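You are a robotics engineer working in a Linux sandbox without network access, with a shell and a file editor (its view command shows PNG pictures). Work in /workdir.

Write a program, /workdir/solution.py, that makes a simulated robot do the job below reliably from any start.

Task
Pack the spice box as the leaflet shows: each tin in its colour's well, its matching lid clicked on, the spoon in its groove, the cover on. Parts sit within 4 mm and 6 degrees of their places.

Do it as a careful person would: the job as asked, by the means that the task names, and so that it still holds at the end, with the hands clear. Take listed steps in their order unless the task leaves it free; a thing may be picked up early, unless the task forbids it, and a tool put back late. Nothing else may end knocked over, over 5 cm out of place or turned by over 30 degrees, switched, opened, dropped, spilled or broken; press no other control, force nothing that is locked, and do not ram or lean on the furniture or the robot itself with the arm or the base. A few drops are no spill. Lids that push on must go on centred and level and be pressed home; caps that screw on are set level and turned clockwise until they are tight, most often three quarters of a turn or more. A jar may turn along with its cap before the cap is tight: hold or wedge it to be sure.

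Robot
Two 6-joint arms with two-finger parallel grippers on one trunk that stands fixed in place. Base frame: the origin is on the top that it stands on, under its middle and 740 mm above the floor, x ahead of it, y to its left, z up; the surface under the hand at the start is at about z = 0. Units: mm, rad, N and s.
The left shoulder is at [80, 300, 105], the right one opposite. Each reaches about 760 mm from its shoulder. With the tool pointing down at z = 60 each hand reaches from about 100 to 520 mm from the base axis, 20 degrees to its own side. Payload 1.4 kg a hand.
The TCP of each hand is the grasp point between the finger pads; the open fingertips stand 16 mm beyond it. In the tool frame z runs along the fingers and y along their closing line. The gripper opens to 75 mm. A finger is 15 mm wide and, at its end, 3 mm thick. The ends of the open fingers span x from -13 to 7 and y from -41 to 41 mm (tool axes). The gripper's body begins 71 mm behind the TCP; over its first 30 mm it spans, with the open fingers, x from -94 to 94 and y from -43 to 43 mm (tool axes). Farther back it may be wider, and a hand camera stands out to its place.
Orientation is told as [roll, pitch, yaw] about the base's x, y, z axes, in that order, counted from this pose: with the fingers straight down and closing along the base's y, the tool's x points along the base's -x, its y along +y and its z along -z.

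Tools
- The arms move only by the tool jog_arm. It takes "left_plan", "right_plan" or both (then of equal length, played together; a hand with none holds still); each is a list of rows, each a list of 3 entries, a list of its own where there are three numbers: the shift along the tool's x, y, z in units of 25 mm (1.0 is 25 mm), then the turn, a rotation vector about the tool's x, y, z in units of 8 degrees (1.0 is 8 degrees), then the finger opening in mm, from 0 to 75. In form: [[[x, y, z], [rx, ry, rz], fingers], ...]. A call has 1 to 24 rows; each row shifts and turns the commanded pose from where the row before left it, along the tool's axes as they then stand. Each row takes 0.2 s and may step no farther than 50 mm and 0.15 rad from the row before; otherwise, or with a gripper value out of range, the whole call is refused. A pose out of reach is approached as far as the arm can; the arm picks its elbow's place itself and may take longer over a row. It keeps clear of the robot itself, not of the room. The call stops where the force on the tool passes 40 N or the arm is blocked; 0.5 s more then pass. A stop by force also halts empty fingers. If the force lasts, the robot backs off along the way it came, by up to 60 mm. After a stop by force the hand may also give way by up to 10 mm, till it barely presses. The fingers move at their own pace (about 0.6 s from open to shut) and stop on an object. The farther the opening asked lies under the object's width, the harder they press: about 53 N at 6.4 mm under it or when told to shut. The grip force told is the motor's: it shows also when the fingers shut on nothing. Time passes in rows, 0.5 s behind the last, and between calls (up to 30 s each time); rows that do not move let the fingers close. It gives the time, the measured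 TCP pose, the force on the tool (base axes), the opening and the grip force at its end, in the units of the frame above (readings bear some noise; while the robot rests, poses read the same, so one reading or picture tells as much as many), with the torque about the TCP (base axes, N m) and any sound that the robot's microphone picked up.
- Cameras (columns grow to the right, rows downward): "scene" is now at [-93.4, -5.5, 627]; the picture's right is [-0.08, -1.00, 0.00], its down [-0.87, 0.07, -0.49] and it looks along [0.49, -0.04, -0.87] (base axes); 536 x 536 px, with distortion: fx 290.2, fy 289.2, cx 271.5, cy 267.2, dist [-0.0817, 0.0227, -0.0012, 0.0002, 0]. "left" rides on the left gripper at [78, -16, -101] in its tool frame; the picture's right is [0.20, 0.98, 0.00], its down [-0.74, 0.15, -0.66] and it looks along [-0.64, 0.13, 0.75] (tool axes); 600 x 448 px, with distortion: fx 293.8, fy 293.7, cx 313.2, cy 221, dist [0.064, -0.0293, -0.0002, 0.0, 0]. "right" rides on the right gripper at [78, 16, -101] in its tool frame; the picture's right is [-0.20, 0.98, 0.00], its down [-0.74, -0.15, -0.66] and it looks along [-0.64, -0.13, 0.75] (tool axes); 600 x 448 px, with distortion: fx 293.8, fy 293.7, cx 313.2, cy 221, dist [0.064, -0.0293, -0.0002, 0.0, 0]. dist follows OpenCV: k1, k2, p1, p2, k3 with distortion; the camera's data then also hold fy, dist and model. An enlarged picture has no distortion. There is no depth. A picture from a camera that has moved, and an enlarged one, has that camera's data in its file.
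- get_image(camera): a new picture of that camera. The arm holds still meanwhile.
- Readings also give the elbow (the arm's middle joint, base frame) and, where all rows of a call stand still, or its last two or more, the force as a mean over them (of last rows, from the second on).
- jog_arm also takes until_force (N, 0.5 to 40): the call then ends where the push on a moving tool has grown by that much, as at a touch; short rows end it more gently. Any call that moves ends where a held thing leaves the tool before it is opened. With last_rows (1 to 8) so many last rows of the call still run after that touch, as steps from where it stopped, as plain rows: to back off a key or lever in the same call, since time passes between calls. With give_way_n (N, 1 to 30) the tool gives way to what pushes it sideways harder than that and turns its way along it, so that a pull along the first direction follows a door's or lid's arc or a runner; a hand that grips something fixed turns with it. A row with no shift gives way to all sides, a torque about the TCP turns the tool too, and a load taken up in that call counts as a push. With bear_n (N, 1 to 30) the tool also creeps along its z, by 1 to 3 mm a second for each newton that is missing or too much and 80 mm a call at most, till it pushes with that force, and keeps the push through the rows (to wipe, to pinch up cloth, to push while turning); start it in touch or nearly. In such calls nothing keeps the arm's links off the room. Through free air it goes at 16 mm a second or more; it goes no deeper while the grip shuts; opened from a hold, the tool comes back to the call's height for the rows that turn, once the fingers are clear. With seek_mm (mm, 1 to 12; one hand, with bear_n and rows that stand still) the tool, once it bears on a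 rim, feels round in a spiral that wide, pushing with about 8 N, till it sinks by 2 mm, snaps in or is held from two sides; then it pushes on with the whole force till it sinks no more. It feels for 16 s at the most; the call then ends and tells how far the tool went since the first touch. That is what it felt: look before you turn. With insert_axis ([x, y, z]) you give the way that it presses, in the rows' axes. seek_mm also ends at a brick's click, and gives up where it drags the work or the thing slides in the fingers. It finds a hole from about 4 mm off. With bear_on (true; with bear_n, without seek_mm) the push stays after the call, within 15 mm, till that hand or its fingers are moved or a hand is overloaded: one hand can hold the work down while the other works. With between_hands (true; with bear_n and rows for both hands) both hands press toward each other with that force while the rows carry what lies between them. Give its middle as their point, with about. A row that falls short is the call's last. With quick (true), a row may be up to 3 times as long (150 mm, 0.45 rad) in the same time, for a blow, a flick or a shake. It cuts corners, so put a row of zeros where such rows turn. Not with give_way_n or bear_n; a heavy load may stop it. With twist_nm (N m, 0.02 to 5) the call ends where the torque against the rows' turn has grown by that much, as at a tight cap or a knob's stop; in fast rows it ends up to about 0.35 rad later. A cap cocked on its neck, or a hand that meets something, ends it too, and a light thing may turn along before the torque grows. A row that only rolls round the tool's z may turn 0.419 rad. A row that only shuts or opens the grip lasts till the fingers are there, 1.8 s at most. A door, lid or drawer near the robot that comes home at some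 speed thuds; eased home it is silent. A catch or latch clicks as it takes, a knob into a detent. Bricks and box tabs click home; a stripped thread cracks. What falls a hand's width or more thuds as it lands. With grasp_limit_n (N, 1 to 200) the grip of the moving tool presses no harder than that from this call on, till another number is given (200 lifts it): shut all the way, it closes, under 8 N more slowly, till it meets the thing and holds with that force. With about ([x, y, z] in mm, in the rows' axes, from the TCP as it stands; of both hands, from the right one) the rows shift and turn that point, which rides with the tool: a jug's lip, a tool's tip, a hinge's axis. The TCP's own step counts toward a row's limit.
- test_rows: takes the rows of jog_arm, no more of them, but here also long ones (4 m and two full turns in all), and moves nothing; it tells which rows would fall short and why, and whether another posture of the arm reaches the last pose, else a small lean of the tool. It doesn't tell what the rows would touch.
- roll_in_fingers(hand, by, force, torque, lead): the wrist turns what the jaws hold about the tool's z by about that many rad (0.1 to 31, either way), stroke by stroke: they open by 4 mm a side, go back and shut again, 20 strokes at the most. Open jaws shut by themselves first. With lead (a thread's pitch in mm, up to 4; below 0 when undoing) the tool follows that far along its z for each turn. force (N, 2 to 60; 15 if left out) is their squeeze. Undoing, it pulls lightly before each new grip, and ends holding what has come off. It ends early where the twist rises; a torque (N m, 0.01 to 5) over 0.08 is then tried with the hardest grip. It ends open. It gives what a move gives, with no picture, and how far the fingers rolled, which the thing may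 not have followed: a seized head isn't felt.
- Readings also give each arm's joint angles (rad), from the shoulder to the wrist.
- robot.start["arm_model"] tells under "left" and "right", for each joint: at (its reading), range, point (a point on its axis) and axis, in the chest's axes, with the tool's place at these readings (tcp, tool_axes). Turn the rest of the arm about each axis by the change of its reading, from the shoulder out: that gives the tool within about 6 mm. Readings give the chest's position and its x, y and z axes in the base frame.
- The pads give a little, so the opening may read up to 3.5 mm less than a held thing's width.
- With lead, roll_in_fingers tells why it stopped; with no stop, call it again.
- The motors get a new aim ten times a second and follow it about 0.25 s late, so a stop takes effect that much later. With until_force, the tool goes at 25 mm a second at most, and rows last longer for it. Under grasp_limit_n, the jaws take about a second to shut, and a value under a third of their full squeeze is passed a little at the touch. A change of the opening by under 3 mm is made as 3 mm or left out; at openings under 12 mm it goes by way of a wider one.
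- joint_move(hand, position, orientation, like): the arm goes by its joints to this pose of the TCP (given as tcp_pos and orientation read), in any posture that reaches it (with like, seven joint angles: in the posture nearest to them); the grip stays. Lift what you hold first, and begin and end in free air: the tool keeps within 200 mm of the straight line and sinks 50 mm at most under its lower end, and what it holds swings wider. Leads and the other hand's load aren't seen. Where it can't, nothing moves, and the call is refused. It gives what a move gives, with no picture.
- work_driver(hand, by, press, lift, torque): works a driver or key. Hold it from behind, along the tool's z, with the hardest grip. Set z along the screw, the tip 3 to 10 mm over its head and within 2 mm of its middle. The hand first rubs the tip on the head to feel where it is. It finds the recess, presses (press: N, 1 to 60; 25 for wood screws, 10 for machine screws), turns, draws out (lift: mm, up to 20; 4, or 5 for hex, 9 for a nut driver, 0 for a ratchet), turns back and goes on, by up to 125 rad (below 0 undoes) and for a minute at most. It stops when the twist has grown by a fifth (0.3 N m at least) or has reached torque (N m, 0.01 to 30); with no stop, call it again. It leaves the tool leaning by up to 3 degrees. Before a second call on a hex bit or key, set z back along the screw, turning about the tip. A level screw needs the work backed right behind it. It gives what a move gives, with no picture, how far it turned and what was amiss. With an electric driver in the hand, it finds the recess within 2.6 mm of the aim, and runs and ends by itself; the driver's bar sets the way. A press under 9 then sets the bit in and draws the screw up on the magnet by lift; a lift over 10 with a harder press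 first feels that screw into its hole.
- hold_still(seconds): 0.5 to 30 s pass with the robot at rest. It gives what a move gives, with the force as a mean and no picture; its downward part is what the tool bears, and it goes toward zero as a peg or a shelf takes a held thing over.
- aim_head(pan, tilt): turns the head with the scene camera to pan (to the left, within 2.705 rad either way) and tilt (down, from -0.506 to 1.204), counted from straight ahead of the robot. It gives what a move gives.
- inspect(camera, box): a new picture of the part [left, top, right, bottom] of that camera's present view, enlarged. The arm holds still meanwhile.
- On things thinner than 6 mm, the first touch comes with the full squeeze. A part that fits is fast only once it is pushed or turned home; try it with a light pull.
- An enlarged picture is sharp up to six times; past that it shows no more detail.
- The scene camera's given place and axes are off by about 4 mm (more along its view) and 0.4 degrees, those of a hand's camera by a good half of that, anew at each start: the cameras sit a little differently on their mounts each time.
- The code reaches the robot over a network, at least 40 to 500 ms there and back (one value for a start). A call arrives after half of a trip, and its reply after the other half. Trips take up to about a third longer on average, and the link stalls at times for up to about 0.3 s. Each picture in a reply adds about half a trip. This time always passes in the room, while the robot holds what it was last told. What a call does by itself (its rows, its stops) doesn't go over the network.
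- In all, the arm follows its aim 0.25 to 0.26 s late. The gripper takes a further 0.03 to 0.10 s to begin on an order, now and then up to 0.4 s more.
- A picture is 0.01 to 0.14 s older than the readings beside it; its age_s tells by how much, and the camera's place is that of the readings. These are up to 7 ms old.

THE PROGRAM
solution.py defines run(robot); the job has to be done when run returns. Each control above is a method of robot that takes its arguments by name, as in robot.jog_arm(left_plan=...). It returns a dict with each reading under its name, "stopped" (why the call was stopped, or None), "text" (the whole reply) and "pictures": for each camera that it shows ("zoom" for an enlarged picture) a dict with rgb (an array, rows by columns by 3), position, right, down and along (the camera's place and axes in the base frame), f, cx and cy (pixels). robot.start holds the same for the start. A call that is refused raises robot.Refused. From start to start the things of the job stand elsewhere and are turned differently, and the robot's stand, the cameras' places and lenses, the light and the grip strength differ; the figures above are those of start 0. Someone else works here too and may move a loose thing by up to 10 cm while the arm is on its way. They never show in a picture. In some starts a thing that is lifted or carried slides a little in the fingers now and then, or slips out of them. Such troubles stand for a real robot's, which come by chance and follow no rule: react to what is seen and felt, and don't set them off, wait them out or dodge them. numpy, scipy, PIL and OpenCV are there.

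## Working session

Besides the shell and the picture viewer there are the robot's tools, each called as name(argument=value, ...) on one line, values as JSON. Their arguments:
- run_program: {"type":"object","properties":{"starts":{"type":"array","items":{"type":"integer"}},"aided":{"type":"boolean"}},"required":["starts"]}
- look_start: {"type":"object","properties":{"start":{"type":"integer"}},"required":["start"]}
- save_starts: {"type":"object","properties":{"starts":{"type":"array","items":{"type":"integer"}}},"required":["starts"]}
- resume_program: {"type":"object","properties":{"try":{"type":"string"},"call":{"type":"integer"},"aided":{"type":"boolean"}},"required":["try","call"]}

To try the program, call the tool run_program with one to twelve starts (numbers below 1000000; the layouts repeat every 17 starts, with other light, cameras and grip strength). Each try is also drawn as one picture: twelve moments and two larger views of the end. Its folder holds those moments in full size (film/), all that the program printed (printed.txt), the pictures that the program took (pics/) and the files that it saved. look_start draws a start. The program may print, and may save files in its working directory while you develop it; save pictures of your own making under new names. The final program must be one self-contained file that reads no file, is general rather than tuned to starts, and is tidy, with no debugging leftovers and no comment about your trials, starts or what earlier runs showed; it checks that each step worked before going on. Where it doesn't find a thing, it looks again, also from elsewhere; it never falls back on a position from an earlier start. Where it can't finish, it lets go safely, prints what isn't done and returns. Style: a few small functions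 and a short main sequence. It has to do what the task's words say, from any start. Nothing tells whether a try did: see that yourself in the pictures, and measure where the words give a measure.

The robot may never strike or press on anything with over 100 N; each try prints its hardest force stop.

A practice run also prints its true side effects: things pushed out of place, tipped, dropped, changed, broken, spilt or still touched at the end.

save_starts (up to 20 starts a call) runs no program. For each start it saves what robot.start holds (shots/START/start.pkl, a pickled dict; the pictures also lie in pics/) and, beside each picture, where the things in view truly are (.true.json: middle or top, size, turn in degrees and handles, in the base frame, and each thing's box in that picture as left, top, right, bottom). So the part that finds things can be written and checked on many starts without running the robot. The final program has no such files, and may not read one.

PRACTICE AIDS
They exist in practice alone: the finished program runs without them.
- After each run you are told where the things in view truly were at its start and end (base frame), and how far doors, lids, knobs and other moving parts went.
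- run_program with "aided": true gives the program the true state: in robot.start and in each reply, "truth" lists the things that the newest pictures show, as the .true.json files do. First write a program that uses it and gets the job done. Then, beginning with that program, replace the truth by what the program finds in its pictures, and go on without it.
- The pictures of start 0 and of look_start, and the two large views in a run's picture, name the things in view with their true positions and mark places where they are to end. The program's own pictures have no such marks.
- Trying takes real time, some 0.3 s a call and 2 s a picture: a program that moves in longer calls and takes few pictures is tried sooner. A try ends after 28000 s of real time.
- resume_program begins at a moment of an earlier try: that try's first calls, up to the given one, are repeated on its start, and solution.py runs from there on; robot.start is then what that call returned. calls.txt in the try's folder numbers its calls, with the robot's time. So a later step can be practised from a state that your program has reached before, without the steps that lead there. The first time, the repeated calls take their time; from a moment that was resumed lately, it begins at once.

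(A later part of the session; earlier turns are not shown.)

```bash
cd /workdir && sed -n 445,925p solution.py
```

```text
def sample(image, uv):
    flat = np.float32(uv).reshape(-1, 2)
    values = cv2.remap(image, np.resize(flat, (len(flat) // 500 + 1, 500, 2)), None, cv2.INTER_LINEAR)
    return values.reshape(-1, *image.shape[2:])[:len(flat)].reshape(*uv.shape[:-1], *image.shape[2:])


def exposure(colour):
    """The brightness of the table, judged from all pixels with its hue or that of the wood."""
    levels = []
    for paint in (PAINT["table"], PAINT["wood"]):
        ratio = colour[::4, ::4].reshape(-1, 3) / paint
        levels += list(ratio.mean(1)[ratio.std(1) < 0.05 * ratio.mean(1)])
    return np.median(levels) if levels else 1.0


class View:
    """A picture with its camera's pose; clear tells which pixels nothing is known to hide."""

    def __init__(self, picture, pose, balance):
        self.pose, self.focal, self.centre = pose, picture["f"], np.array([picture["cx"], picture["cy"]])
        colour = cv2.GaussianBlur(np.float32(picture["rgb"] / balance), (0, 0), 0.7)
        self.colour = colour / np.float32(exposure(colour[:len(colour) // 2]))
        self.tone = np.log(self.colour + 0.15) @ TONES
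        self.clear = np.ones(colour.shape[:2], np.float32)
        self.maps = {}

    def project(self, points):
        local = (points - self.pose[:3, 3]) @ self.pose[:3, :3]
        return local[..., :2] / np.maximum(local[..., 2:], 5) * self.focal + self.centre

    def without(self, solids, margin=3):
        """The same view with these convex solids blanked out."""
        view = copy(self)
        view.clear = self.clear.copy()
        for points in solids:
            depth = (points - self.pose[:3, 3]) @ self.pose[:3, 2] - 5
            ahead, behind = np.flatnonzero(depth > 0), np.flatnonzero(depth <= 0)
            cuts = [(points[a] * depth[b] - points[b] * depth[a]) / (depth[b] - depth[a]) for a in ahead for b in behind]
            if len(ahead):
                hull = cv2.convexHull(np.int32(self.project(np.array([*points[ahead], *cuts]))))
                cv2.fillConvexPoly(view.clear, hull, 0)
                cv2.polylines(view.clear, [hull], True, 0, 2 * margin)
        return view

    def unlikeness(self, name):
        """How far each pixel is from a paint in any likely shade; 1 is barely alike."""
        if name not in self.maps:
            paint = np.float32(PAINT[name])
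            shade = np.clip(self.colour @ paint / (paint @ paint), 0.55, 1.5)
            self.maps[name] = norm(self.colour - shade[..., None] * paint, axis=2) / (0.06 + 0.4 * paint.std())
        return self.maps[name]

    def likeness(self, name, uv):
        return np.exp(-sample(self.unlikeness(name), uv) ** 2)

    def model(self, thing, pose):
        return thing.model(carry(inv(pose), position(self.pose)))

    def outline(self, edges, poses):
        """The edges' pixels at these poses, and the unit steps from there into their paint."""
        rotations, origins = np.swapaxes(poses[..., :3, :3], -1, -2), poses[..., None, :3, 3]
        points = edges[:, :3] @ rotations + origins
        uv = self.project(points)
        along = unit(self.project(points + edges[:, 3:] @ rotations) - uv)
        return uv, along[..., ::-1] * [1, -1]


def contrast(view, model, poses, width, outside=1):
    """For each pose, how well the paints show inside the model's edges, less this share of what shows outside."""
    total, count = 0, 0
    for paint in PAINT.keys() & model:
        edges = model[paint]
        uv, inward = view.outline(edges, poses)
        step = inward * (width * view.focal / norm(poses[:, :3, 3] - view.pose[:3, 3], axis=1))[:, None, None]
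        seen = sample(view.clear, uv + step) * sample(view.clear, uv - step)
        total += ((view.likeness(paint, uv + step) - outside * view.likeness(paint, uv - step)) * seen).sum(1)
        count += (seen.sum(1) + len(edges)) / 2
    return total / count


def trace(view, paint, uv, inward, steps):
    """How much each step inward from each pixel looks like an edge of this paint, and whether it is unhidden."""
    across, along = inward[:, None], inward[:, None, ::-1] * [2, -2]
    probes = uv[:, None] + steps[:, None] * across
    change = sum(sample(view.tone, probes + k * along + across) - sample(view.tone, probes + k * along - across) for k in (-1, 0, 1))
    power = (change ** 2).sum(2)
    merit = (power >= maximum_filter1d(power, 7)) * power / (power + 0.06)
    if paint in PAINT:
        merit *= 0.6 + 0.4 * (view.likeness(paint, probes + 3 * across) - view.likeness(paint, probes - 3 * across))
    else:
        merit *= 0.6
    seen = minimum_filter1d(sample(view.clear, probes), 7) > 0.99
    return np.stack([merit * seen, seen])


Fit = namedtuple("Fit", "pose share count")
Find = namedtuple("Find", "thing score pose")


def fit(view, model, pose, spread):
    """Move a model onto its edges. spread holds the likely errors of pose, in mm and degrees about
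    its own axes. Tells the share of the unhidden edge points that agree, and their count."""
    scale, state, random = np.r_[spread[:3], np.radians(spread[3:])], np.zeros(6), np.random.default_rng(0)
    edges, paints = np.vstack(list(model.values())), np.repeat(list(model), [len(part) for part in model.values()])

    def placed(state):
        return pose @ frame(state[:3] * scale[:3], turn(state[3:] * scale[3:]))

    for pixels in (12, 4, 1.5):
        uv, inward = view.outline(edges, placed(state))
        slopes = np.transpose([((view.outline(edges, placed(state + step))[0] - uv) * inward).sum(1) for step in np.eye(6) / 100]) * 100
        steps = np.arange(-3 * pixels - 3, 3 * pixels + 3.1, 0.5)
        merit, seen = np.concatenate([trace(view, paint, uv[paints == paint], inward[paints == paint], steps) for paint in model], axis=1)
        shown = seen[:, len(steps) // 2] > 0
        if shown.sum() < 6:
            return Fit(pose, 0, 0)
        merit, slopes, shifts = merit[shown], slopes[shown], np.zeros((1, 6))
        for width in (pixels, pixels / 2, pixels / 4):
            blur = max(width / 4, 0.8)
            nearness = np.max([np.roll(merit, k, 1) * np.exp(-(k / blur) ** 2 / 8) for k in range(-int(5 * blur), int(5 * blur) + 1)], axis=0)
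            spreading = np.linalg.cholesky(inv(slopes.T @ slopes / len(slopes) / width ** 2 * 2 + np.eye(6) / 2))
            shifts = np.r_[shifts, shifts[random.integers(len(shifts), size=1500)] + random.normal(size=(1500, 6)) @ spreading.T]
            columns = np.clip(np.rint((shifts @ slopes.T - steps[0]) * 2).astype(int), 0, len(steps) - 1)
            scores = nearness[np.arange(len(slopes)), columns].sum(1) - 0.5 * ((state + shifts) ** 2).sum(1)
            shifts = shifts[np.argsort(-scores)[:30]]
        state = state + shifts[0]
    shift = shifts[0]
    state = state - shift
    for _ in range(6):
        pull = merit * np.exp(-(steps - (slopes @ shift)[:, None]) ** 2 / 2)
        weighted = slopes.T / (pull.sum(1) + 0.2) * 2
        shift = np.linalg.solve(weighted * pull.sum(1) @ slopes + np.eye(6), weighted @ (pull @ steps) - state)
    count = int((pull.max(1) > 0.15).sum())
    return Fit(placed(state + shift), count / len(pull), count)


def refit(view, thing, pose, spread):
    """Fit a thing near a pose; if it matches badly there, try a little to each side too."""
    def attempt(start):
        return fit(view, view.model(thing, start), start, spread)

    found = attempt(pose)
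    if 0 < found.share < 0.6:
        found = max([found] + [attempt(pose @ frame(shift)) for shift in arc(1.8 * spread[0], 0, 6)[:, :3]], key=lambda one: one.count)
    return found


def showing(view, thing, pose, outside=1):
    """How well the picture shows the thing at this pose, from 0 to 1."""
    return contrast(view, view.model(thing, pose), pose[None], 2.5, outside)[0]


def glimpse(view, thing, typical, poses, width):
    """The same, but roughly and for many poses at which it looks as at a typical one."""
    return contrast(view, {paint: edges[::2] for paint, edges in view.model(thing, typical).items()}, poses, width)


def recognised(view, thing, found, kin):
    """Whether a fit is good, and the colour there is not rather that of another of its kin."""
    score = showing(view, thing, found.pose)
    if found.share < 0.4 or found.share + 2 * score < 0.8:
        return False
    return score > 0.35 or 2 * showing(view, thing, found.pose, 0) > max(showing(view, other, found.pose, 0) for other in kin)


def bare(view, spot):
    """Whether nothing but the table shows round a spot."""
    uv = view.project(spot + lathe((10, 0), (20, 0), (30, 0)))
    covered = (view.likeness("table", uv) < 0.2) * sample(view.clear, uv)
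    return covered.mean() < 0.12


def find_box(view, box, guess, spread=(50, 50, 12, 3, 3, 12)):
    """Search at random round the guess for poses that bring each well near its colour, then fit."""
    random = np.random.default_rng(0)
    scale, steps = np.r_[spread[:3], np.radians(spread[3:])], np.zeros((1, 6))
    rings = [(cv2.distanceTransform(np.uint8((view.unlikeness(paint) > 1) | (view.clear == 0)), cv2.DIST_L2, 3), patch)
             for paint, patch in box.patches().items()]
    for pixels in (20, 10, 5, 3, 2):
        steps = steps[random.integers(len(steps), size=2000)] + random.normal(size=(2000, 6)) * scale
        poses = guess @ nudges(steps)
        nearness = sum(sample(np.exp(-away / pixels), view.outline(ring, poses)[0]).sum(1) for away, ring in rings)
        order = np.argsort(-nearness)
        steps, scale = steps[order[:20]], np.minimum(scale, np.array([0.5, 0.5, 0.4, 0.002, 0.002, 0.004]) * pixels)
    found = refit(view, box, poses[order[0]], (6, 6, 6, 2, 2, 2))
    view.maps.clear()
    return found


def find_leaflet(views, leaflet, spots):
    """The pose, on or near one of these spots, at which all pictures together show the leaflet best."""
    poses = np.array([upright(spot) for spot in spots])
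    for width, steps in ((10, block(*[range(-12, 13, 3)] * 2, np.arange(-0.08, 0.09, 0.02))), (4, np.zeros((1, 3)))):
        best = poses[np.argmax(sum(contrast(view, leaflet.model(None), poses, width) for view in views))]
        poses = np.array([best @ upright((x, y, 0), yaw) for x, y, yaw in steps])
    return best


def find(view, thing, spots, turns):
    """The thing's best fit among these spots to stand on and these turns."""
    spots = spots[norm(spots - position(view.pose), axis=1) < 420]
    facing = nudges(np.c_[spots, np.outer(heading((spots - position(view.pose)).T), UP)])
    marks = view.project(carry(facing, thing.marks))
    facing = facing[(view.likeness(thing.mark, marks) * sample(view.clear, marks)).mean(1) > 0.2]
    best = Find(thing, 0, None)
    for angles in turns if len(facing) else ():
        poses = facing @ tipped(thing.middle, *angles)
        scores = glimpse(view, thing, poses[len(poses) // 2], poses, 4)
        if scores.max() > max(best.score, thing.doubt / 2):
            best = Find(thing, scores.max(), poses[scores.argmax()])
    if best.score == 0:
        return best
    found = refit(view, thing, best.pose, (5, 5, 3, 1, 1, 3))
    return Find(thing, showing(view, thing, found.pose) * found.share, found.pose)


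def views_of(views, point):
    """Those views that show a point from near enough."""
    return [view for view in views if sample(view.clear, view.project(point[None]))[0] and norm(point - position(view.pose)) < 420]


def settle(views, thing, pose, tilt):
    """Search at random round a pose, tilting it or not, for the one that all pictures together show best."""
    random, middle = np.random.default_rng(0), frame(UP * thing.middle)
    views = views_of(views, position(pose @ middle))
    for size in (8, 6, 4, 3, 2, 1):
        steps = np.r_[np.zeros((1, 6)), random.normal(size=(300, 6)) * size * [1, 1, 1, tilt, tilt, 0.01]]
        poses = pose @ middle @ nudges(steps) @ inv(middle)
        scores = sum(glimpse(view, thing, pose, poses, 2 + size / 2) for view in views) / (len(views) + 1)
        pose = poses[np.argmax(scores)]
    return Find(thing, np.max(scores), pose)


def way_up(views, thing, pose):
    """The pose itself or, if the inner edges clearly speak for it, one of its doubles."""
    def support(view, guess):
        found = refit(view, thing, guess, (3, 3, 3, 4, 4, 3))
        return found.share * (1 + fit(view, {"inner": view.model(thing, found.pose)["inner"]}, found.pose, [0.3] * 6).share)

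    doubles = [pose @ double for double in thing.doubles]
    leads = [sum(support(view, double) - support(view, pose) - 0.17 for view in views_of(views, position(pose))) for double in doubles]
    return doubles[np.argmax(leads)] if max(leads, default=0) > 0 else pose


def find_all(views, thing, spots, turns, tilt):
    """The best finds of the single pictures, each settled in all of them."""
    finds = sorted((find(view, thing, spots, turns) for view in views), key=lambda one: -one.score)
    return [settle(views, thing, one.pose, tilt) for one in finds[:10] if one.score > 0]


# ---------------------------------------------------------------- the arms

JOINTS = [0, 1, 3, 4, 5, 6]
FRICTION = np.array([4.5, 12, 12, 9, 7, 9]) / 1000  # how far each joint trails its command, rad
STIFFNESS = np.array([80, 85, 75, 9, 10, 10]) * 1000  # N mm per rad


def camera_pose(picture):
    axes = np.transpose([picture["right"], picture["down"], picture["along"]])
    return frame(picture["position"], Rotation.from_matrix(axes).as_matrix())


class Arm:
    """One arm. Its readings are off by a fixed angle in each joint; its methods work in true poses."""

    def __init__(self, robot, side):
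        self.robot, self.side = robot, side
        model, chest = robot.start["arm_model"][side], np.array(robot.start["chest position"])
        self.rest, self.limits = np.array(model["at"])[JOINTS], np.array(model["range"])[JOINTS]
        self.points, self.axes = np.array(model["point"])[JOINTS] + chest, unit(np.array(model["axis"])[JOINTS])
        self.tool = frame(model["tcp"] + chest, Rotation.from_matrix(np.transpose(model["tool_axes"])).as_matrix())
        self.offsets, self.balance, self.grip, self.heard = np.zeros(6), None, 75, ""
        self.load, self.hold = None, None  # what the fingers hold, and its pose in the tool frame
        self.command, self.adrift, self.trail = self.tool, False, 0.75 * np.array([-FRICTION, FRICTION])
        self.note(robot.start)
        self.told_mount = self.mount = inv(self.forward(self.joints)[0]) @ camera_pose(robot.start["pictures"][side])

    def forward(self, joints):
        """The tool's pose at these joint angles, and its Jacobian."""
        pose, points, axes = np.eye(4), [], []
        for point, axis, angle in zip(self.points, self.axes, joints - self.rest):
            points.append(carry(pose, point))
            axes.append(pose[:3, :3] @ axis)
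            rotation = turn(axis * angle)
            pose = pose @ frame(point - rotation @ point, rotation)
        pose = pose @ self.tool
        return pose, np.c_[np.cross(axes, pose[:3, 3] - points), axes].T

    def solve(self, pose, joints):
        """The joint angles for a pose, starting from joints, and whether they reach it."""
        weight = np.array([1, 1, 1, 200, 200, 200])
        for _ in range(30):
            now, jacobian = self.forward(joints)
            miss, jacobian = gap(now, pose) * weight, jacobian * weight[:, None]
            if abs(miss).max() < 0.02:
                break
            jacobian *= np.clip(joints + np.sign(miss @ jacobian), *self.limits.T) != joints  # not those at their stops
            step = np.linalg.solve(jacobian.T @ jacobian + (25 + 100 * norm(miss)) * np.eye(6), jacobian.T @ miss)
            joints = np.clip(joints + step * min(1, 0.4 / abs(step).max()), *self.limits.T)
        return joints, abs(miss).max() < 0.5

    def note(self, reply):
        self.reply, self.width, self.force = reply, reply[self.side + "_grip_width"], reply[self.side + "_wrist_force"]
        self.heard += str(reply.get("heard", ""))
        roll, pitch, yaw = np.degrees(reply[self.side + "_orientation"])
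        told = hand_pose(reply[self.side + "_tcp_pos"], yaw, -pitch, roll)
        self.joints = self.solve(told, np.array(reply[self.side + "_joint angles"])[JOINTS])[0]

    @property
    def pose(self):
        return self.forward(self.joints + self.offsets)[0]

    def posture(self, pose):
        """The joint angles for a pose, and whether they reach it with the elbow bent and no joint at its stop."""
        joints, reached = self.solve(pose, np.r_[-heading(pose[:3, 3] - self.points[0]), self.rest[1:]])
        return joints, reached and joints[2] > 0.45 and abs(joints - self.offsets - self.limits.T).min() > 0.03

    def radius(self, pose):
        return norm((position(pose) - self.points[0])[:2])

    def over(self, pose, height):
        """A pose lifted to at least this height, and drawn toward the shoulder if it is out of reach there."""
        pose = raised(pose, max(0, height - pose[2, 3]))
        while self.radius(pose) > 380 and not self.posture(pose)[1]:
            pose = frame(15 * unit((self.points[0] - position(pose)) * [1, 1, 0])) @ pose
        return pose

    def polar(self, pose):
        """A pose as radius and bearing from the shoulder, height, and the hand's angles against that bearing."""
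        bearing = heading(position(pose) - self.points[0])
        return np.r_[self.radius(pose), bearing, pose[2, 3], hand_angles(upright((0, 0, 0), -bearing) @ pose)]

    def swing(self, start, end, reach):
        """Poses that lead in an arc from start to end, with the arm drawn in to this reach on the way."""
        start, end = self.polar(start), self.polar(end)
        way = [start]
        for stop in (np.r_[min(start[0], reach), start[1:]], np.r_[min(end[0], reach), end[1:]], end):
            count = int(np.ceil(norm((stop - way[-1]) * [1, stop[0], 1, 5, 5, 5]) / 38))
            way.extend(np.linspace(way[-1], stop, count + 1)[1:])
        shoulder = self.points[0] * [1, 1, 0]
        return [upright(shoulder, bearing) @ hand_pose((radius, 0, z), *angles) for radius, bearing, z, *angles in way]

    def outline(self, opening):
        """Points on the fingers, the gripper's body and the camera, in the tool frame."""
        body, *fingers = finger_solids(opening)
        edges = [loop(solid[[0, 1, 5, 4, 6, 7, 3, 2]], 8)[:, :3] for solid in fingers]
        camera = position(self.mount) + block(*[(-16, 16)] * 3)
        return np.vstack([*edges, *fingers, body[:4], lathe((45, -71), (45, -110)), camera])

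    def rows(self, commands):
        rows, last = [], self.command
        for command in commands:
            for pose in between(last, command, 45, 0.14):
                step, last = gap(np.eye(4), inv(last) @ pose), pose
                rows.append([list(step[:3] / 25), list(np.degrees(step[3:]) / 8), self.grip])
        return rows

    def allows(self, poses):
        """Whether the robot would go through these poses without meeting itself."""
        commands = [self.command] + [self.aim(self.posture(pose)[0] - self.offsets) for pose in poses[-24:]]
        steps = [gap(np.eye(4), inv(a) @ b) for a, b in zip(commands, commands[1:])]
        rows = [[list(step[:3] / 25), list(np.degrees(step[3:]) / 8), self.grip] for step in steps]
        return "would fall short" not in self.robot.test_rows(**{self.side + "_plan": rows})["text"]

    def send(self, rows):
        """Play rows; tells whether they all ran as given."""
        for first in range(0, len(rows), 24):
            self.note(self.robot.jog_arm(**{self.side + "_plan": rows[first:first + 24]}))
            if self.reply["stopped"] or "out of reach" in self.reply["text"]:
                self.adrift, self.command = True, self.forward(self.joints)[0]
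                return False
        return True

    def aim(self, joints, lift=0):
        """The command that makes the soft joints, at these angles, bear the load and lift it with this force."""
        if self.load:
            pose, jacobian = self.forward(joints + self.offsets)
            torques = jacobian.T @ np.r_[UP, np.cross(pose[:3, :3] @ position(self.hold), UP)]
            joints = joints + (self.load.weight + lift) * torques / STIFFNESS
        return self.forward(np.clip(joints, *(self.limits + [0.02, -0.02]).T))[0]

    def follow(self, commands):
        rows, self.command = self.rows(commands), commands[-1]
        return self.send(rows)

    def move(self, *poses, stride=40, touch=False):
        """Go in straight lines through the poses, leading each joint by what it is known to trail."""
        goal = turned = self.joints
        start, way, commands = self.pose, np.zeros(6), []
        for end in poses:
            for pose in between(start, end, stride, 0.13):
                goal = self.solve(pose, goal + self.offsets)[0] - self.offsets
                way = np.clip(way + (goal - turned) / 0.002, -1, 1)
                lead = ((1 - way) * self.trail[0] + (1 + way) * self.trail[1]) / 2
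                turned = goal
                commands.append(self.aim(goal + lead))
            start = end
        done = self.follow(commands)
        if done and not touch and not self.adrift:
            self.trail += 0.5 * (np.array([way == -1, way == 1]) * np.clip(goal - self.joints, -0.01, 0.01))
        return done

    def press(self, force):
        """Press the load straight down."""
        command = self.aim(self.joints, -force)
        return self.follow([*between(self.command, command, 8, 0.04), command])

    def fingers(self, opening):
        self.grip = opening
        self.follow([self.command])

    def anchor(self):
        """After a stop the commanded pose is unknown: set it anew, in free air."""
        if self.adrift:
            angles = np.radians(hand_angles(self.command))[::-1] * [1, -1, 1]
            with suppress(self.robot.Refused):
                self.note(self.robot.joint_move(hand=self.side, position=list(position(self.command)), orientation=list(angles)))
                self.adrift = False

    def look(self, at=None, zoom=1):
        """Take a picture, enlarged round a point if one is given. The first, of the bare table,
        also tells the colour cast and the camera's seat."""
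        lens = self.robot.start["pictures"][self.side]
        size = np.array(lens["rgb"].shape[1::-1])
        corner = (0, 0)
        if zoom > 1:
            ray = carry(inv(self.pose @ self.mount), at)
            corner = np.clip(ray[:2] / ray[2] * lens["f"] + [lens["cx"], lens["cy"]] - size / zoom / 2, 0, size - size / zoom)
        box = [int(edge) for edge in (*corner, *(corner + size / zoom))]
        picture = self.robot.inspect(camera=self.side, box=box)["pictures"]["zoom"]
        self.joints = self.solve(camera_pose(picture) @ inv(self.told_mount), self.joints)[0]
        if self.balance is None:
            self.balance = np.median(picture["rgb"][:150].reshape(-1, 3), axis=0)
            fingers = fit(View(picture, self.mount, self.balance), finger_model(self.width), np.eye(4), (3, 2, 3, 0.2, 0.2, 0.2))
            self.mount = inv(fingers.pose) @ self.mount
        return View(picture, self.pose @ self.mount, self.balance).without(carry(self.pose, finger_solids(self.width)))


def calibrate(arms, sightings):
    """Set each arm's joint offsets so that all sightings (arm, view, joints, box pose) agree on the box."""
    marks = np.array([(*well, 28) for well in WELLS.values()])
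    pixels = [view.project(carry(box, marks)) for _, view, _, box in sightings]
    guess = upright(sightings[0][3][:3, 3] * [1, 1, 0], heading(sightings[0][3][:3, 0]))
    spread = np.r_[np.tile([0.04] * 6 + [0.5] * 3 + [0.003] * 3, 2), 50, 50, 1.5, 0.002, 0.002, 0.2]

    def misses(state):
        errors, rows = (state * spread).reshape(5, 6), [state]
        for (arm, view, joints, _), seen in zip(sightings, pixels):
            k = 2 * arms.index(arm)
            view.pose = arm.forward(joints + errors[k])[0] @ nudge(arm.mount, errors[k + 1])
            rows.append((view.project(carry(nudge(guess, errors[4]), marks)) - seen).ravel() / 0.7)
        return np.concatenate(rows)

    best = least_squares(misses, np.zeros(30), loss="soft_l1")
    if np.std(best.fun[30:]) > 2:
        raise Trouble("the sightings of the box do not agree")
    errors = (best.x * spread).reshape(5, 6)
    for k, arm in enumerate(arms):
        arm.offsets, arm.mount = errors[2 * k], nudge(arm.mount, errors[2 * k + 1])
    return nudge(guess, errors[4])


# ---------------------------------------------------------------- the job

# Where each hand goes to look over the table: position, yaw and lean. It waits at the last.
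LOOKOUTS = {
    "left": [((170, 130, 180), -58, 5), ((160, -100, 160), -110, 20), ((100, 140, 140), -25, 0), ((330, 200, 170), -20, 10),
             ((340, 110, 170), 0, 15), ((400, 150, 150), -60, 20), ((500, 270, 140), 10, 20), ((470, 380, 140), 20, 20),
             ((230, 320, 160), 55, 10), ((300, 330, 200), 5, 10)],
    "right": [((150, -170, 180), 55, 5), ((150, -140, 160), 10, 10), ((330, -20, 160), 15, 15), ((340, 40, 160), 50, 20),
              ((420, 20, 150), 60, 30), ((300, -200, 180), 30, 10), ((500, -410, 150), 5, 25), ((320, -440, 160), 0, 10),
              ((300, -410, 160), -60, 10), ((210, -310, 140), -55, 10), ((300, -310, 200), 0, 10)],
}
HOVER = 45
ODD_LEANS = (35, 0, 40, -10, 45, -20, 50, -30, -40, 60, -50, 70, -60, -70, 78, -78, 85, -85)  # for things that stand far, near or fallen


class Bench:
    """The arms and all that is known to stand on the table."""

    def __init__(self, robot):
```

```bash
cd /workdir && sed -n 925,1335p solution.py
```

```text
    def __init__(self, robot):
        self.arms = self.left, self.right = Arm(robot, "left"), Arm(robot, "right")
        self.busy, self.table, self.lost_box = None, None, False
        self.fixtures = [Fringe(), Post(np.zeros(3), 60, 600)] + [Post(arm.points[0], 45, 250) for arm in self.arms]
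        self.box, self.cover, self.leaflet = Box(), Cover(), Leaflet("leaflet")
        self.parts = [kind(colour) for row in ROWS for kind in (Tin, Lid) for colour in row] + [Spoon(), self.cover]

    def others(self, *these):
        return [thing for thing in [self.leaflet, self.box, *self.parts] if thing.pose is not None and thing not in these]

    def around(self, thing, place):
        """What stands round a thing at this place, but not what it rests in."""
        return [other for other in self.others(thing) + self.fixtures if other.distance(carry(place, UP * thing.middle / 2)) > 3]

    # ---- moving

    def route(self, arm, goal):
        """Poses that lead to goal, just high enough to pass over everything, with the arm drawn in if need be."""
        points = arm.outline(max(arm.width, arm.grip))
        if arm.load:
            points = np.r_[points, loop(arm.load.solids(arm.hold)[0][:16], 12)[:, :3]]
        best, most = None, -np.inf
        for height, reach in product(range(60, 230, 10), (np.inf, 400)):
            way = arm.swing(arm.over(arm.pose, height), arm.over(goal, height), reach)
            swept = carry(np.array(way), points)
            room = min([15, swept[..., 2].min() - 32] + [thing.distance(swept).min() for thing in self.others(arm.load)])
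            if room > most + 1:
                best, most = way, room
            if most > 14:
                break
        return best + [goal]

    def travel(self, arm, goal):
        self.clear_for(arm)
        arm.anchor()
        arrived = arm.move(*self.route(arm, goal))
        if arm.load:
            self.check_hold(arm)
        if not arrived:
            raise Trouble(f"the {arm.side} arm was stopped on its way")

    def clear_for(self, arm):
        """Send the other arm to where it waits."""
        if self.busy not in (None, arm):
            self.travel(self.busy, hand_pose(*LOOKOUTS[self.busy.side][-1]))
        self.busy = arm

    def usable(self, arm, thing, place, hands, opening, costs=0, margin=1):
        """Numbers of those hand poses round the thing at place that are free and in reach, the roomiest and easiest first."""
        hands = np.array(hands)
        points, bearings = carry(hands, arm.outline(opening)), heading((position(hands) - arm.points[0]).T)
        easiest = Rotation.from_rotvec(np.outer(bearings, UP)) * Rotation.from_matrix(hand_pose(UP, 0, 20)[:3, :3])
        strain, rolled = abs((Rotation.from_matrix(hands[:, :3, :3]) * easiest.inv()).as_rotvec()[:, 2]), abs(hands[:, 2, 1])
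        free = (points[..., 2].min(1) > thing.bottom(place)) & (strain < 1.8) & (rolled < 0.75)
        if not free.any():
            return
        around = self.around(thing, place)
        room = np.min([other.distance(points).min(1) for other in around], axis=0)
        sights = np.linspace(position(hands @ arm.mount), position(place) + UP * thing.grip.height / 2, 31)[1::2]
        blind = np.min([other.distance(sights).min(0) for other in around], axis=0) < 0
        for k in np.argsort(8 * strain + 6 * blind + 10 * rolled + costs - np.minimum(room, 14)):
            if free[k] and room[k] > margin and arm.posture(raised(hands[k], HOVER))[1] and arm.posture(hands[k])[1]:
                yield k

    def landings(self, arm, thing, hold, goals):
        """Poses in which the arm can set the thing down, goal by goal."""
        for goal in goals:
            poses = [goal @ upright((0, 0, 0), spin) for spin in np.radians(thing.spins)]
            yield from (poses[k] for k in self.usable(arm, thing, goal, [pose @ inv(hold) for pose in poses], thing.grip.width + thing.slack))

    def passable(self, arm, hand):
        """Whether the arm gets to this pose without meeting the robot, and with some room to spare."""
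        self.clear_for(arm)
        around = [frame(shift) @ hand for shift in arc(10, -5, 4)[:, :3]]
        return arm.allows(self.route(arm, raised(hand, HOVER)) + around + [raised(hand, HOVER + 15)])

    def plan(self, arm, thing, leans, goals, margin):
        """A hand pose for taking the thing so that it can be brought to one of the goals, and its pose in that hand."""
        arm.grip = thing.grip.opening
        for lean in leans:
            hands, holds = zip(*[(thing.pose @ hand, hold) for hand, hold in thing.grasps(lean)])
            askew = np.array([norm(gap(thing.pose, hand @ hold)[3:]) for hand, hold in zip(hands, holds)])
            for k in islice(self.usable(arm, thing, thing.pose, hands, arm.grip, 30 * askew, margin), 10):
                if next(self.landings(arm, thing, holds[k], goals), None) is not None and self.passable(arm, hands[k]):
                    return hands[k], holds[k]
        return None

    def choose(self, thing):
        """How to take a thing, with room to spare if possible: the arm, the plan, and what is to follow."""
        arms = sorted(self.arms, key=lambda arm: arm.radius(thing.pose))
        ranks = [[(arm, thing.leans + ODD_LEANS, goals, self.set_down) for arm in arms] for goals in thing.resting(self.free_places(thing))]
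        if not thing.tilted:
            ranks[0].insert(0, (self.left, thing.leans, [self.box.pose @ thing.seat], self.seat))
        for options, margin in product(ranks, (6, 1)):
            for arm, leans, goals, sequel in options:
                plan = self.plan(arm, thing, leans, goals, margin)
                if plan:
                    return arm, plan, sequel
        return thing.lose("is out of both hands' reach")

    def free_places(self, thing):
        """Bare places on the table that both arms reach, the roomiest first."""
        yaw = heading(self.box.pose[:3, 0])
        places = [upright(spot, yaw) for spot in block(range(200, 340, 20), range(-160, 100, 20), self.table[:1, 2])]
        points = np.array([loop(thing.solids(place)[0][:16], 12)[:, :3] for place in places])
        room = np.min([other.distance(points).min(1) for other in self.others(thing) + self.fixtures], axis=0)
        far = np.array([max(arm.radius(place) for arm in self.arms) for place in places])
        return [places[k] for k in np.argsort(0.2 * far - np.minimum(room, 45))[:5] if room[k] > 10]

    # ---- finding

    def vacant(self, spots, height, room):
        """Those spots over which there is this much room at this height."""
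        for other in self.others():
            spots = spots[other.distance(spots + UP * height) > room]
        return spots

    def spot(self, views, things, middle=0, radius=np.inf):
        """Find things that stand on the table. Where two claim one place, the better match has it."""
        for thing in things:
            thing.pose = None
        spots = self.vacant(self.table[norm(self.table - middle, axis=1) < radius], 0, 8)
        finds = []
        for view in views:
            view = view.without([big.solids(big.pose)[0] for big in (self.box, self.cover) if big.pose is not None], 0)
            finds += [find(view, thing, spots, thing.turns) for thing in things]
            view.maps.clear()
        finds = [one for one in finds if one.score > one.thing.doubt / 2]

        def support(one):
            agreeing = [other for other in finds if other.thing is one.thing and norm(position(other.pose - one.pose)) < 15]
            return sum(other.score for other in agreeing) / one.thing.doubt, one.score

        for one in sorted(finds, key=support, reverse=True):
            free = all(rival.distance(position(one.pose)) > 8 for rival in things if rival.pose is not None)
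            if one.thing.pose is None and support(one)[0] > 1 and free:
                one.thing.pose, one.thing.last = one.pose, position(one.pose)

    def tour(self):
        """Pictures from all lookouts, each with the arm that took it and its joint angles."""
        shots = []
        for arm in self.arms:
            arm.anchor()
            arm.move(raised(arm.pose, 40))
        for arm in self.arms:
            arm.grip = 75
            for lookout in LOOKOUTS[arm.side]:
                with suppress(Trouble):
                    self.travel(arm, hand_pose(*lookout))
                shots.append((arm, arm.look(), arm.joints))
        return shots

    def survey(self):
        """Look over the whole table, calibrate both arms on the box, and find the parts."""
        shots = self.tour()
        best = max((find_box(view, self.box, upright(position(view.pose) * [1, 1, 0])) for _, view, _ in shots), key=lambda one: one.count)
        fits = [find_box(view, self.box, level(best.pose)) for _, view, _ in shots]
        sightings = [(*shot, found.pose) for shot, found in zip(shots, fits) if found.share > 0.8 and found.count > 250]
        if {arm for arm, *_ in sightings} != set(self.arms):
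            raise Trouble("the box is not to be seen")
        self.box.pose = calibrate(self.arms, sightings)
        self.table = block(range(30, 740, 4), range(-520, 520, 4), [self.box.pose[2, 3]])
        for arm, view, joints in shots:
            view.pose = arm.forward(joints + arm.offsets)[0] @ arm.mount
        views = [view for _, view, _ in shots]
        self.leaflet.pose = find_leaflet(views, self.leaflet, block(range(300, 740, 12), range(-300, 520, 12), self.table[:1, 2]))
        self.take_stock(views)

    def take_stock(self, views):
        """Find the parts that are not yet packed. One that does not show is taken to be where it was last seen."""
        loose = {part: part.pose for part in self.parts if not part.packed}
        self.spot(views, [self.cover])
        self.spot(views, [part for part in loose if part is not self.cover])
        for part, pose in loose.items():
            part.pose = pose if part.pose is None else part.pose

    def spot_anywhere(self, views, thing):
        """Find a part that may have come to rest at any tilt, also on the box, in it, or on the cover."""
        thing.pose = None
        tops = [carry(big.pose, block(range(-130, 131, 4), range(-112, 113, 4), [big.shape[0][3] - 4]))
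                for big in (self.box, self.cover) if big.pose is not None]
        spots = self.vacant(np.vstack([self.table, *tops]), thing.middle, thing.middle * 0.7 - 3)
        seats = carry(self.box.pose, [(x, y, thing.seat[2, 3] + z) for x, y in (*WELLS.values(), thing.seat[:2, 3]) for z in (0, 4, 8)])
        twins = [other.solids(other.pose)[0] for other in self.others() if thing.colour and other.colour == thing.colour and not other.packed]
        rings = [carry(self.box.pose, lathe((27, 28), centre=well)) for colour, well in WELLS.items() if colour == thing.colour]
        finds = find_all([view.without(twins, 0) for view in views], thing, np.r_[spots, seats], thing.turns, 0)
        finds += find_all([view.without(twins + rings, 0) for view in views], thing, spots, thing.tumbles, 0.03)

        def merit(one):
            sunk = thing.bottom(one.pose) < self.table[0, 2] - 13
            buried = len(self.vacant(position(one.pose)[None] + one.pose[:3, 2] * thing.middle, 0, -8)) == 0
            tried = sum(norm(position(one.pose) - guess) < 20 for guess in thing.guesses)
            tumbled, far = one.pose[2, 2] < 0.99, norm(position(one.pose) - thing.last) / 300
            return one.score / 2 ** (0.3 * tumbled + far + tried + 2 * (sunk or buried))

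        if not finds:
            raise Trouble(f"the {thing.name} is not to be seen")
        thing.pose = way_up(views, thing, max(finds, key=merit).pose)
        thing.guesses.append(position(thing.pose))

    def search(self, thing):
        """Look over the table again, for a missing part and for any that have been moved."""
        views = [view for _, view, _ in self.tour()]
        self.take_stock(views)
        self.spot_anywhere(views, thing)

    def place_box(self, pose):
        self.box.pose = pose
        for part in self.box.contents:
            part.pose = pose @ part.seat

    def sight_box(self, view):
        """Measure from close by where the box stands."""
        found = refit(view, self.box, level(self.box.pose), (3, 3, 2, 0.3, 0.3, 0.5))
        if found.share < 0.5:
            self.lost_box = True
            raise Trouble("the box is not where it was")
        self.place_box(found.pose)

    def search_box(self):
        fits = [find_box(view, self.box, level(self.box.pose), (60, 60, 2, 0.3, 0.3, 15)) for _, view, _ in self.tour()]
        self.place_box(max(fits, key=lambda one: one.count * one.share ** 3).pose)
        self.lost_box = False

    # ---- handling

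    def check_hold(self, arm):
        arm.load.last = position(arm.pose)
        if abs(arm.width - arm.load.grip.width) > 5:
            lost, arm.load = arm.load, None
            lost.lose("is not in the fingers")

    def look_at_load(self, arm):
        """Measure how the load sits in the fingers; returns the picture with the load blanked out."""
        self.check_hold(arm)
        pose = arm.pose @ arm.hold
        view = arm.look(position(pose), arm.load.zoom)
        found = refit(view, arm.load, pose, arm.load.give)
        arm.hold = inv(arm.pose) @ found.pose
        return view.without(arm.load.opaque(found.pose))

    def look_at(self, arm, thing):
        """Measure from close by where a thing stands."""
        view = arm.look(position(thing.pose), thing.zoom)
        sight = line(position(view.pose), position(thing.pose), 20)[:-3, :3]
        for other in self.around(thing, thing.pose):
            if other in self.parts and other.distance(sight).min() < 20:
                view = view.without(other.opaque(other.pose))
        found = refit(view, thing, thing.pose, (5, 5, 4, 5, 5, 5) if thing.tilted else (5, 5, 4, 1.5, 1.5, 2))
        if not recognised(view, thing, found, [part for part in self.parts if type(part) is type(thing)]):
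            self.spot([arm.look()], [thing], position(thing.pose), 140)
            raise Trouble(f"the {thing.name} is not where it was")
        thing.pose = way_up([view], thing, found.pose) if thing.guesses else found.pose
        if thing.pose is not found.pose:
            raise Trouble(f"the {thing.name} lies another way up")

    def pick(self, arm, thing, hand, hold):
        """Steer the fingers round a thing by sight, shut them and lift it."""
        grasp = inv(thing.handle) @ hand
        self.travel(arm, raised(hand, HOVER))
        for height in (25, 0, 0, 0, 0):
            self.look_at(arm, thing)
            goal = drawn_up(thing.handle @ grasp, height)
            if height == 0 and norm(gap(arm.pose, goal)[:3]) < 2.5:
                break
            if not arm.move(goal, stride=15):
                raise Trouble(f"the arm was stopped at the {thing.name}")
            if arm.force[2] > 18:
                thing.lose("has something in its way")
        arm.fingers(0)
        arm.load, arm.hold = thing, hold
        self.check_hold(arm)
        thing.guesses.clear()
        arm.move(raised(arm.pose, 25), stride=15)
        self.look_at_load(arm)

    def approach(self, arm, goals):
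        """Bring the load over the first goal in reach, turned as suits the hand best; returns that pose, if any."""
        for landing in self.landings(arm, arm.load, arm.hold, goals):
            if self.passable(arm, landing @ inv(arm.hold)):
                self.travel(arm, raised(landing, HOVER) @ inv(arm.hold))
                return landing
        return None

    def let_go(self, arm):
        self.check_hold(arm)
        thing, arm.load, pose = arm.load, None, arm.pose @ arm.hold
        thing.pose = level(pose) if pose[2, 2] > 0.85 else None
        arm.move(arm.pose, touch=True)
        arm.fingers(arm.width + thing.slack)
        if arm.width < arm.grip - 2:  # wedged against the box, which would come along
            arm.fingers(arm.width - 3)
        arm.move(drawn_up(arm.pose, HOVER), stride=15)

    def set_down(self, arm):
        """Put the load on a free place or, failing that, back where it was."""
        thing = arm.load
        place = self.approach(arm, chain(*thing.resting(self.free_places(thing))))
        taken = place is None or not (bare(self.look_at_load(arm), position(place)) or thing.tilted)
        if taken:
            place = thing.pose
            self.travel(arm, raised(place, HOVER) @ inv(arm.hold))
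        arm.move(raised(place, 12) @ inv(arm.hold), stride=15)
        arm.move(raised(place, -8) @ inv(arm.hold), stride=4, touch=True)
        self.let_go(arm)
        if taken:
            self.search(thing)

    def line_up(self, arm, seat):
        """Steer the load by sight to just over its seat in the box."""
        for height in (15, 6, 5, 5):
            self.sight_box(self.look_at_load(arm))
            goal = raised(self.box.pose @ seat, arm.load.depth + height)
            miss = gap(arm.pose @ arm.hold, goal)
            if norm(miss[:2]) < 1.5 and abs(miss[2]) < 4:
                break
            arm.move(goal @ inv(arm.hold), stride=15)

    def press_home(self, arm, seat):
        """Lower the load into its seat and tell whether it is home. A lid is pressed until it clicks."""
        def sunk():
            return gap(seat, arm.pose @ arm.hold)[2] < 4.5

        arm.heard = ""
        arm.move(raised(seat, -3) @ inv(arm.hold), stride=4, touch=True)
        for force in arm.load.pushes:
            if "snap" in arm.heard or force > 20 and not sunk() or not arm.press(force):
                break
        arm.move(arm.pose, touch=True)
        return "snap" in arm.heard if isinstance(arm.load, Lid) else sunk()

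    def seat(self, arm):
        """Put the load into the box, in up to three attempts."""
        thing = arm.load
        landing = self.approach(arm, [self.box.pose @ thing.seat])
        if landing is None:
            raise Trouble(f"the {thing.name} can't be brought to its seat as it is held")
        seat = inv(self.box.pose) @ landing
        for _ in range(3):
            self.line_up(arm, seat)
            if self.press_home(arm, self.box.pose @ seat):
                self.let_go(arm)
                return self.confirm(arm, thing, seat)
            arm.move(raised(self.box.pose @ seat, thing.depth + 15) @ inv(arm.hold), stride=10)
            arm.anchor()
        raise Trouble(f"the {thing.name} does not go home")

    def confirm(self, arm, thing, seat):
        """Check by sight that the part lies in its seat. A lid's click is proof enough."""
        thing.packed = True
        if not isinstance(thing, Lid):
            view = arm.look(position(thing.pose), thing.zoom)
            found = refit(view, thing, self.box.pose @ seat, (2, 2, 2, 2, 2, 2))
            box = refit(view.without(thing.opaque(found.pose)), self.box, self.box.pose, (2, 2, 2, 0.3, 0.3, 0.5))
            miss = gap(box.pose @ seat, found.pose)
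            if found.share < 0.4 or norm(miss[:2]) > thing.play or miss[2] > 6 or norm(miss[3:]) > 0.09:
                thing.pose, thing.packed = found.pose, False
                raise Trouble(f"the {thing.name} does not lie in its seat")
        self.box.contents.append(thing)

    def recover(self):
        """Put down whatever a hand still holds."""
        for arm in self.arms:
            if arm.load:
                arm.move(raised(arm.pose, 25), stride=15)
                self.set_down(arm)

    def advance(self, thing):
        """Bring a part to its seat or, if the left arm can't, to a place from where it can."""
        self.recover()
        if self.lost_box:
            self.search_box()
        if thing.pose is None:
            self.search(thing)
        arm, plan, sequel = self.choose(thing)
        self.pick(arm, thing, *plan)
        sequel(arm)

    def withdraw(self):
        """Leave the hands empty and clear of the table."""
        for step in (self.recover, self.recover, partial(self.clear_for, None)):
            with suppress(Trouble, self.left.robot.Refused):
                step()


def repeat(step, until):
    for _ in range(10):
        try:
            step()
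        except Trouble as trouble:
            print(f"Setback: {trouble}.")
        if until():
            return
    raise Trouble("ten attempts were not enough")


def run(robot):
    bench = Bench(robot)
    try:
        repeat(bench.survey, until=lambda: bench.box.pose is not None)
        for part in bench.parts:
            repeat(partial(bench.advance, part), until=lambda: part.packed)
    except (Trouble, robot.Refused) as trouble:
        print(f"Giving up: {trouble}.")
    bench.withdraw()
    missing = [part.name for part in bench.parts if not part.packed]
    print("Not packed: " + ", ".join(missing) if missing else "The spice box is packed.")
```

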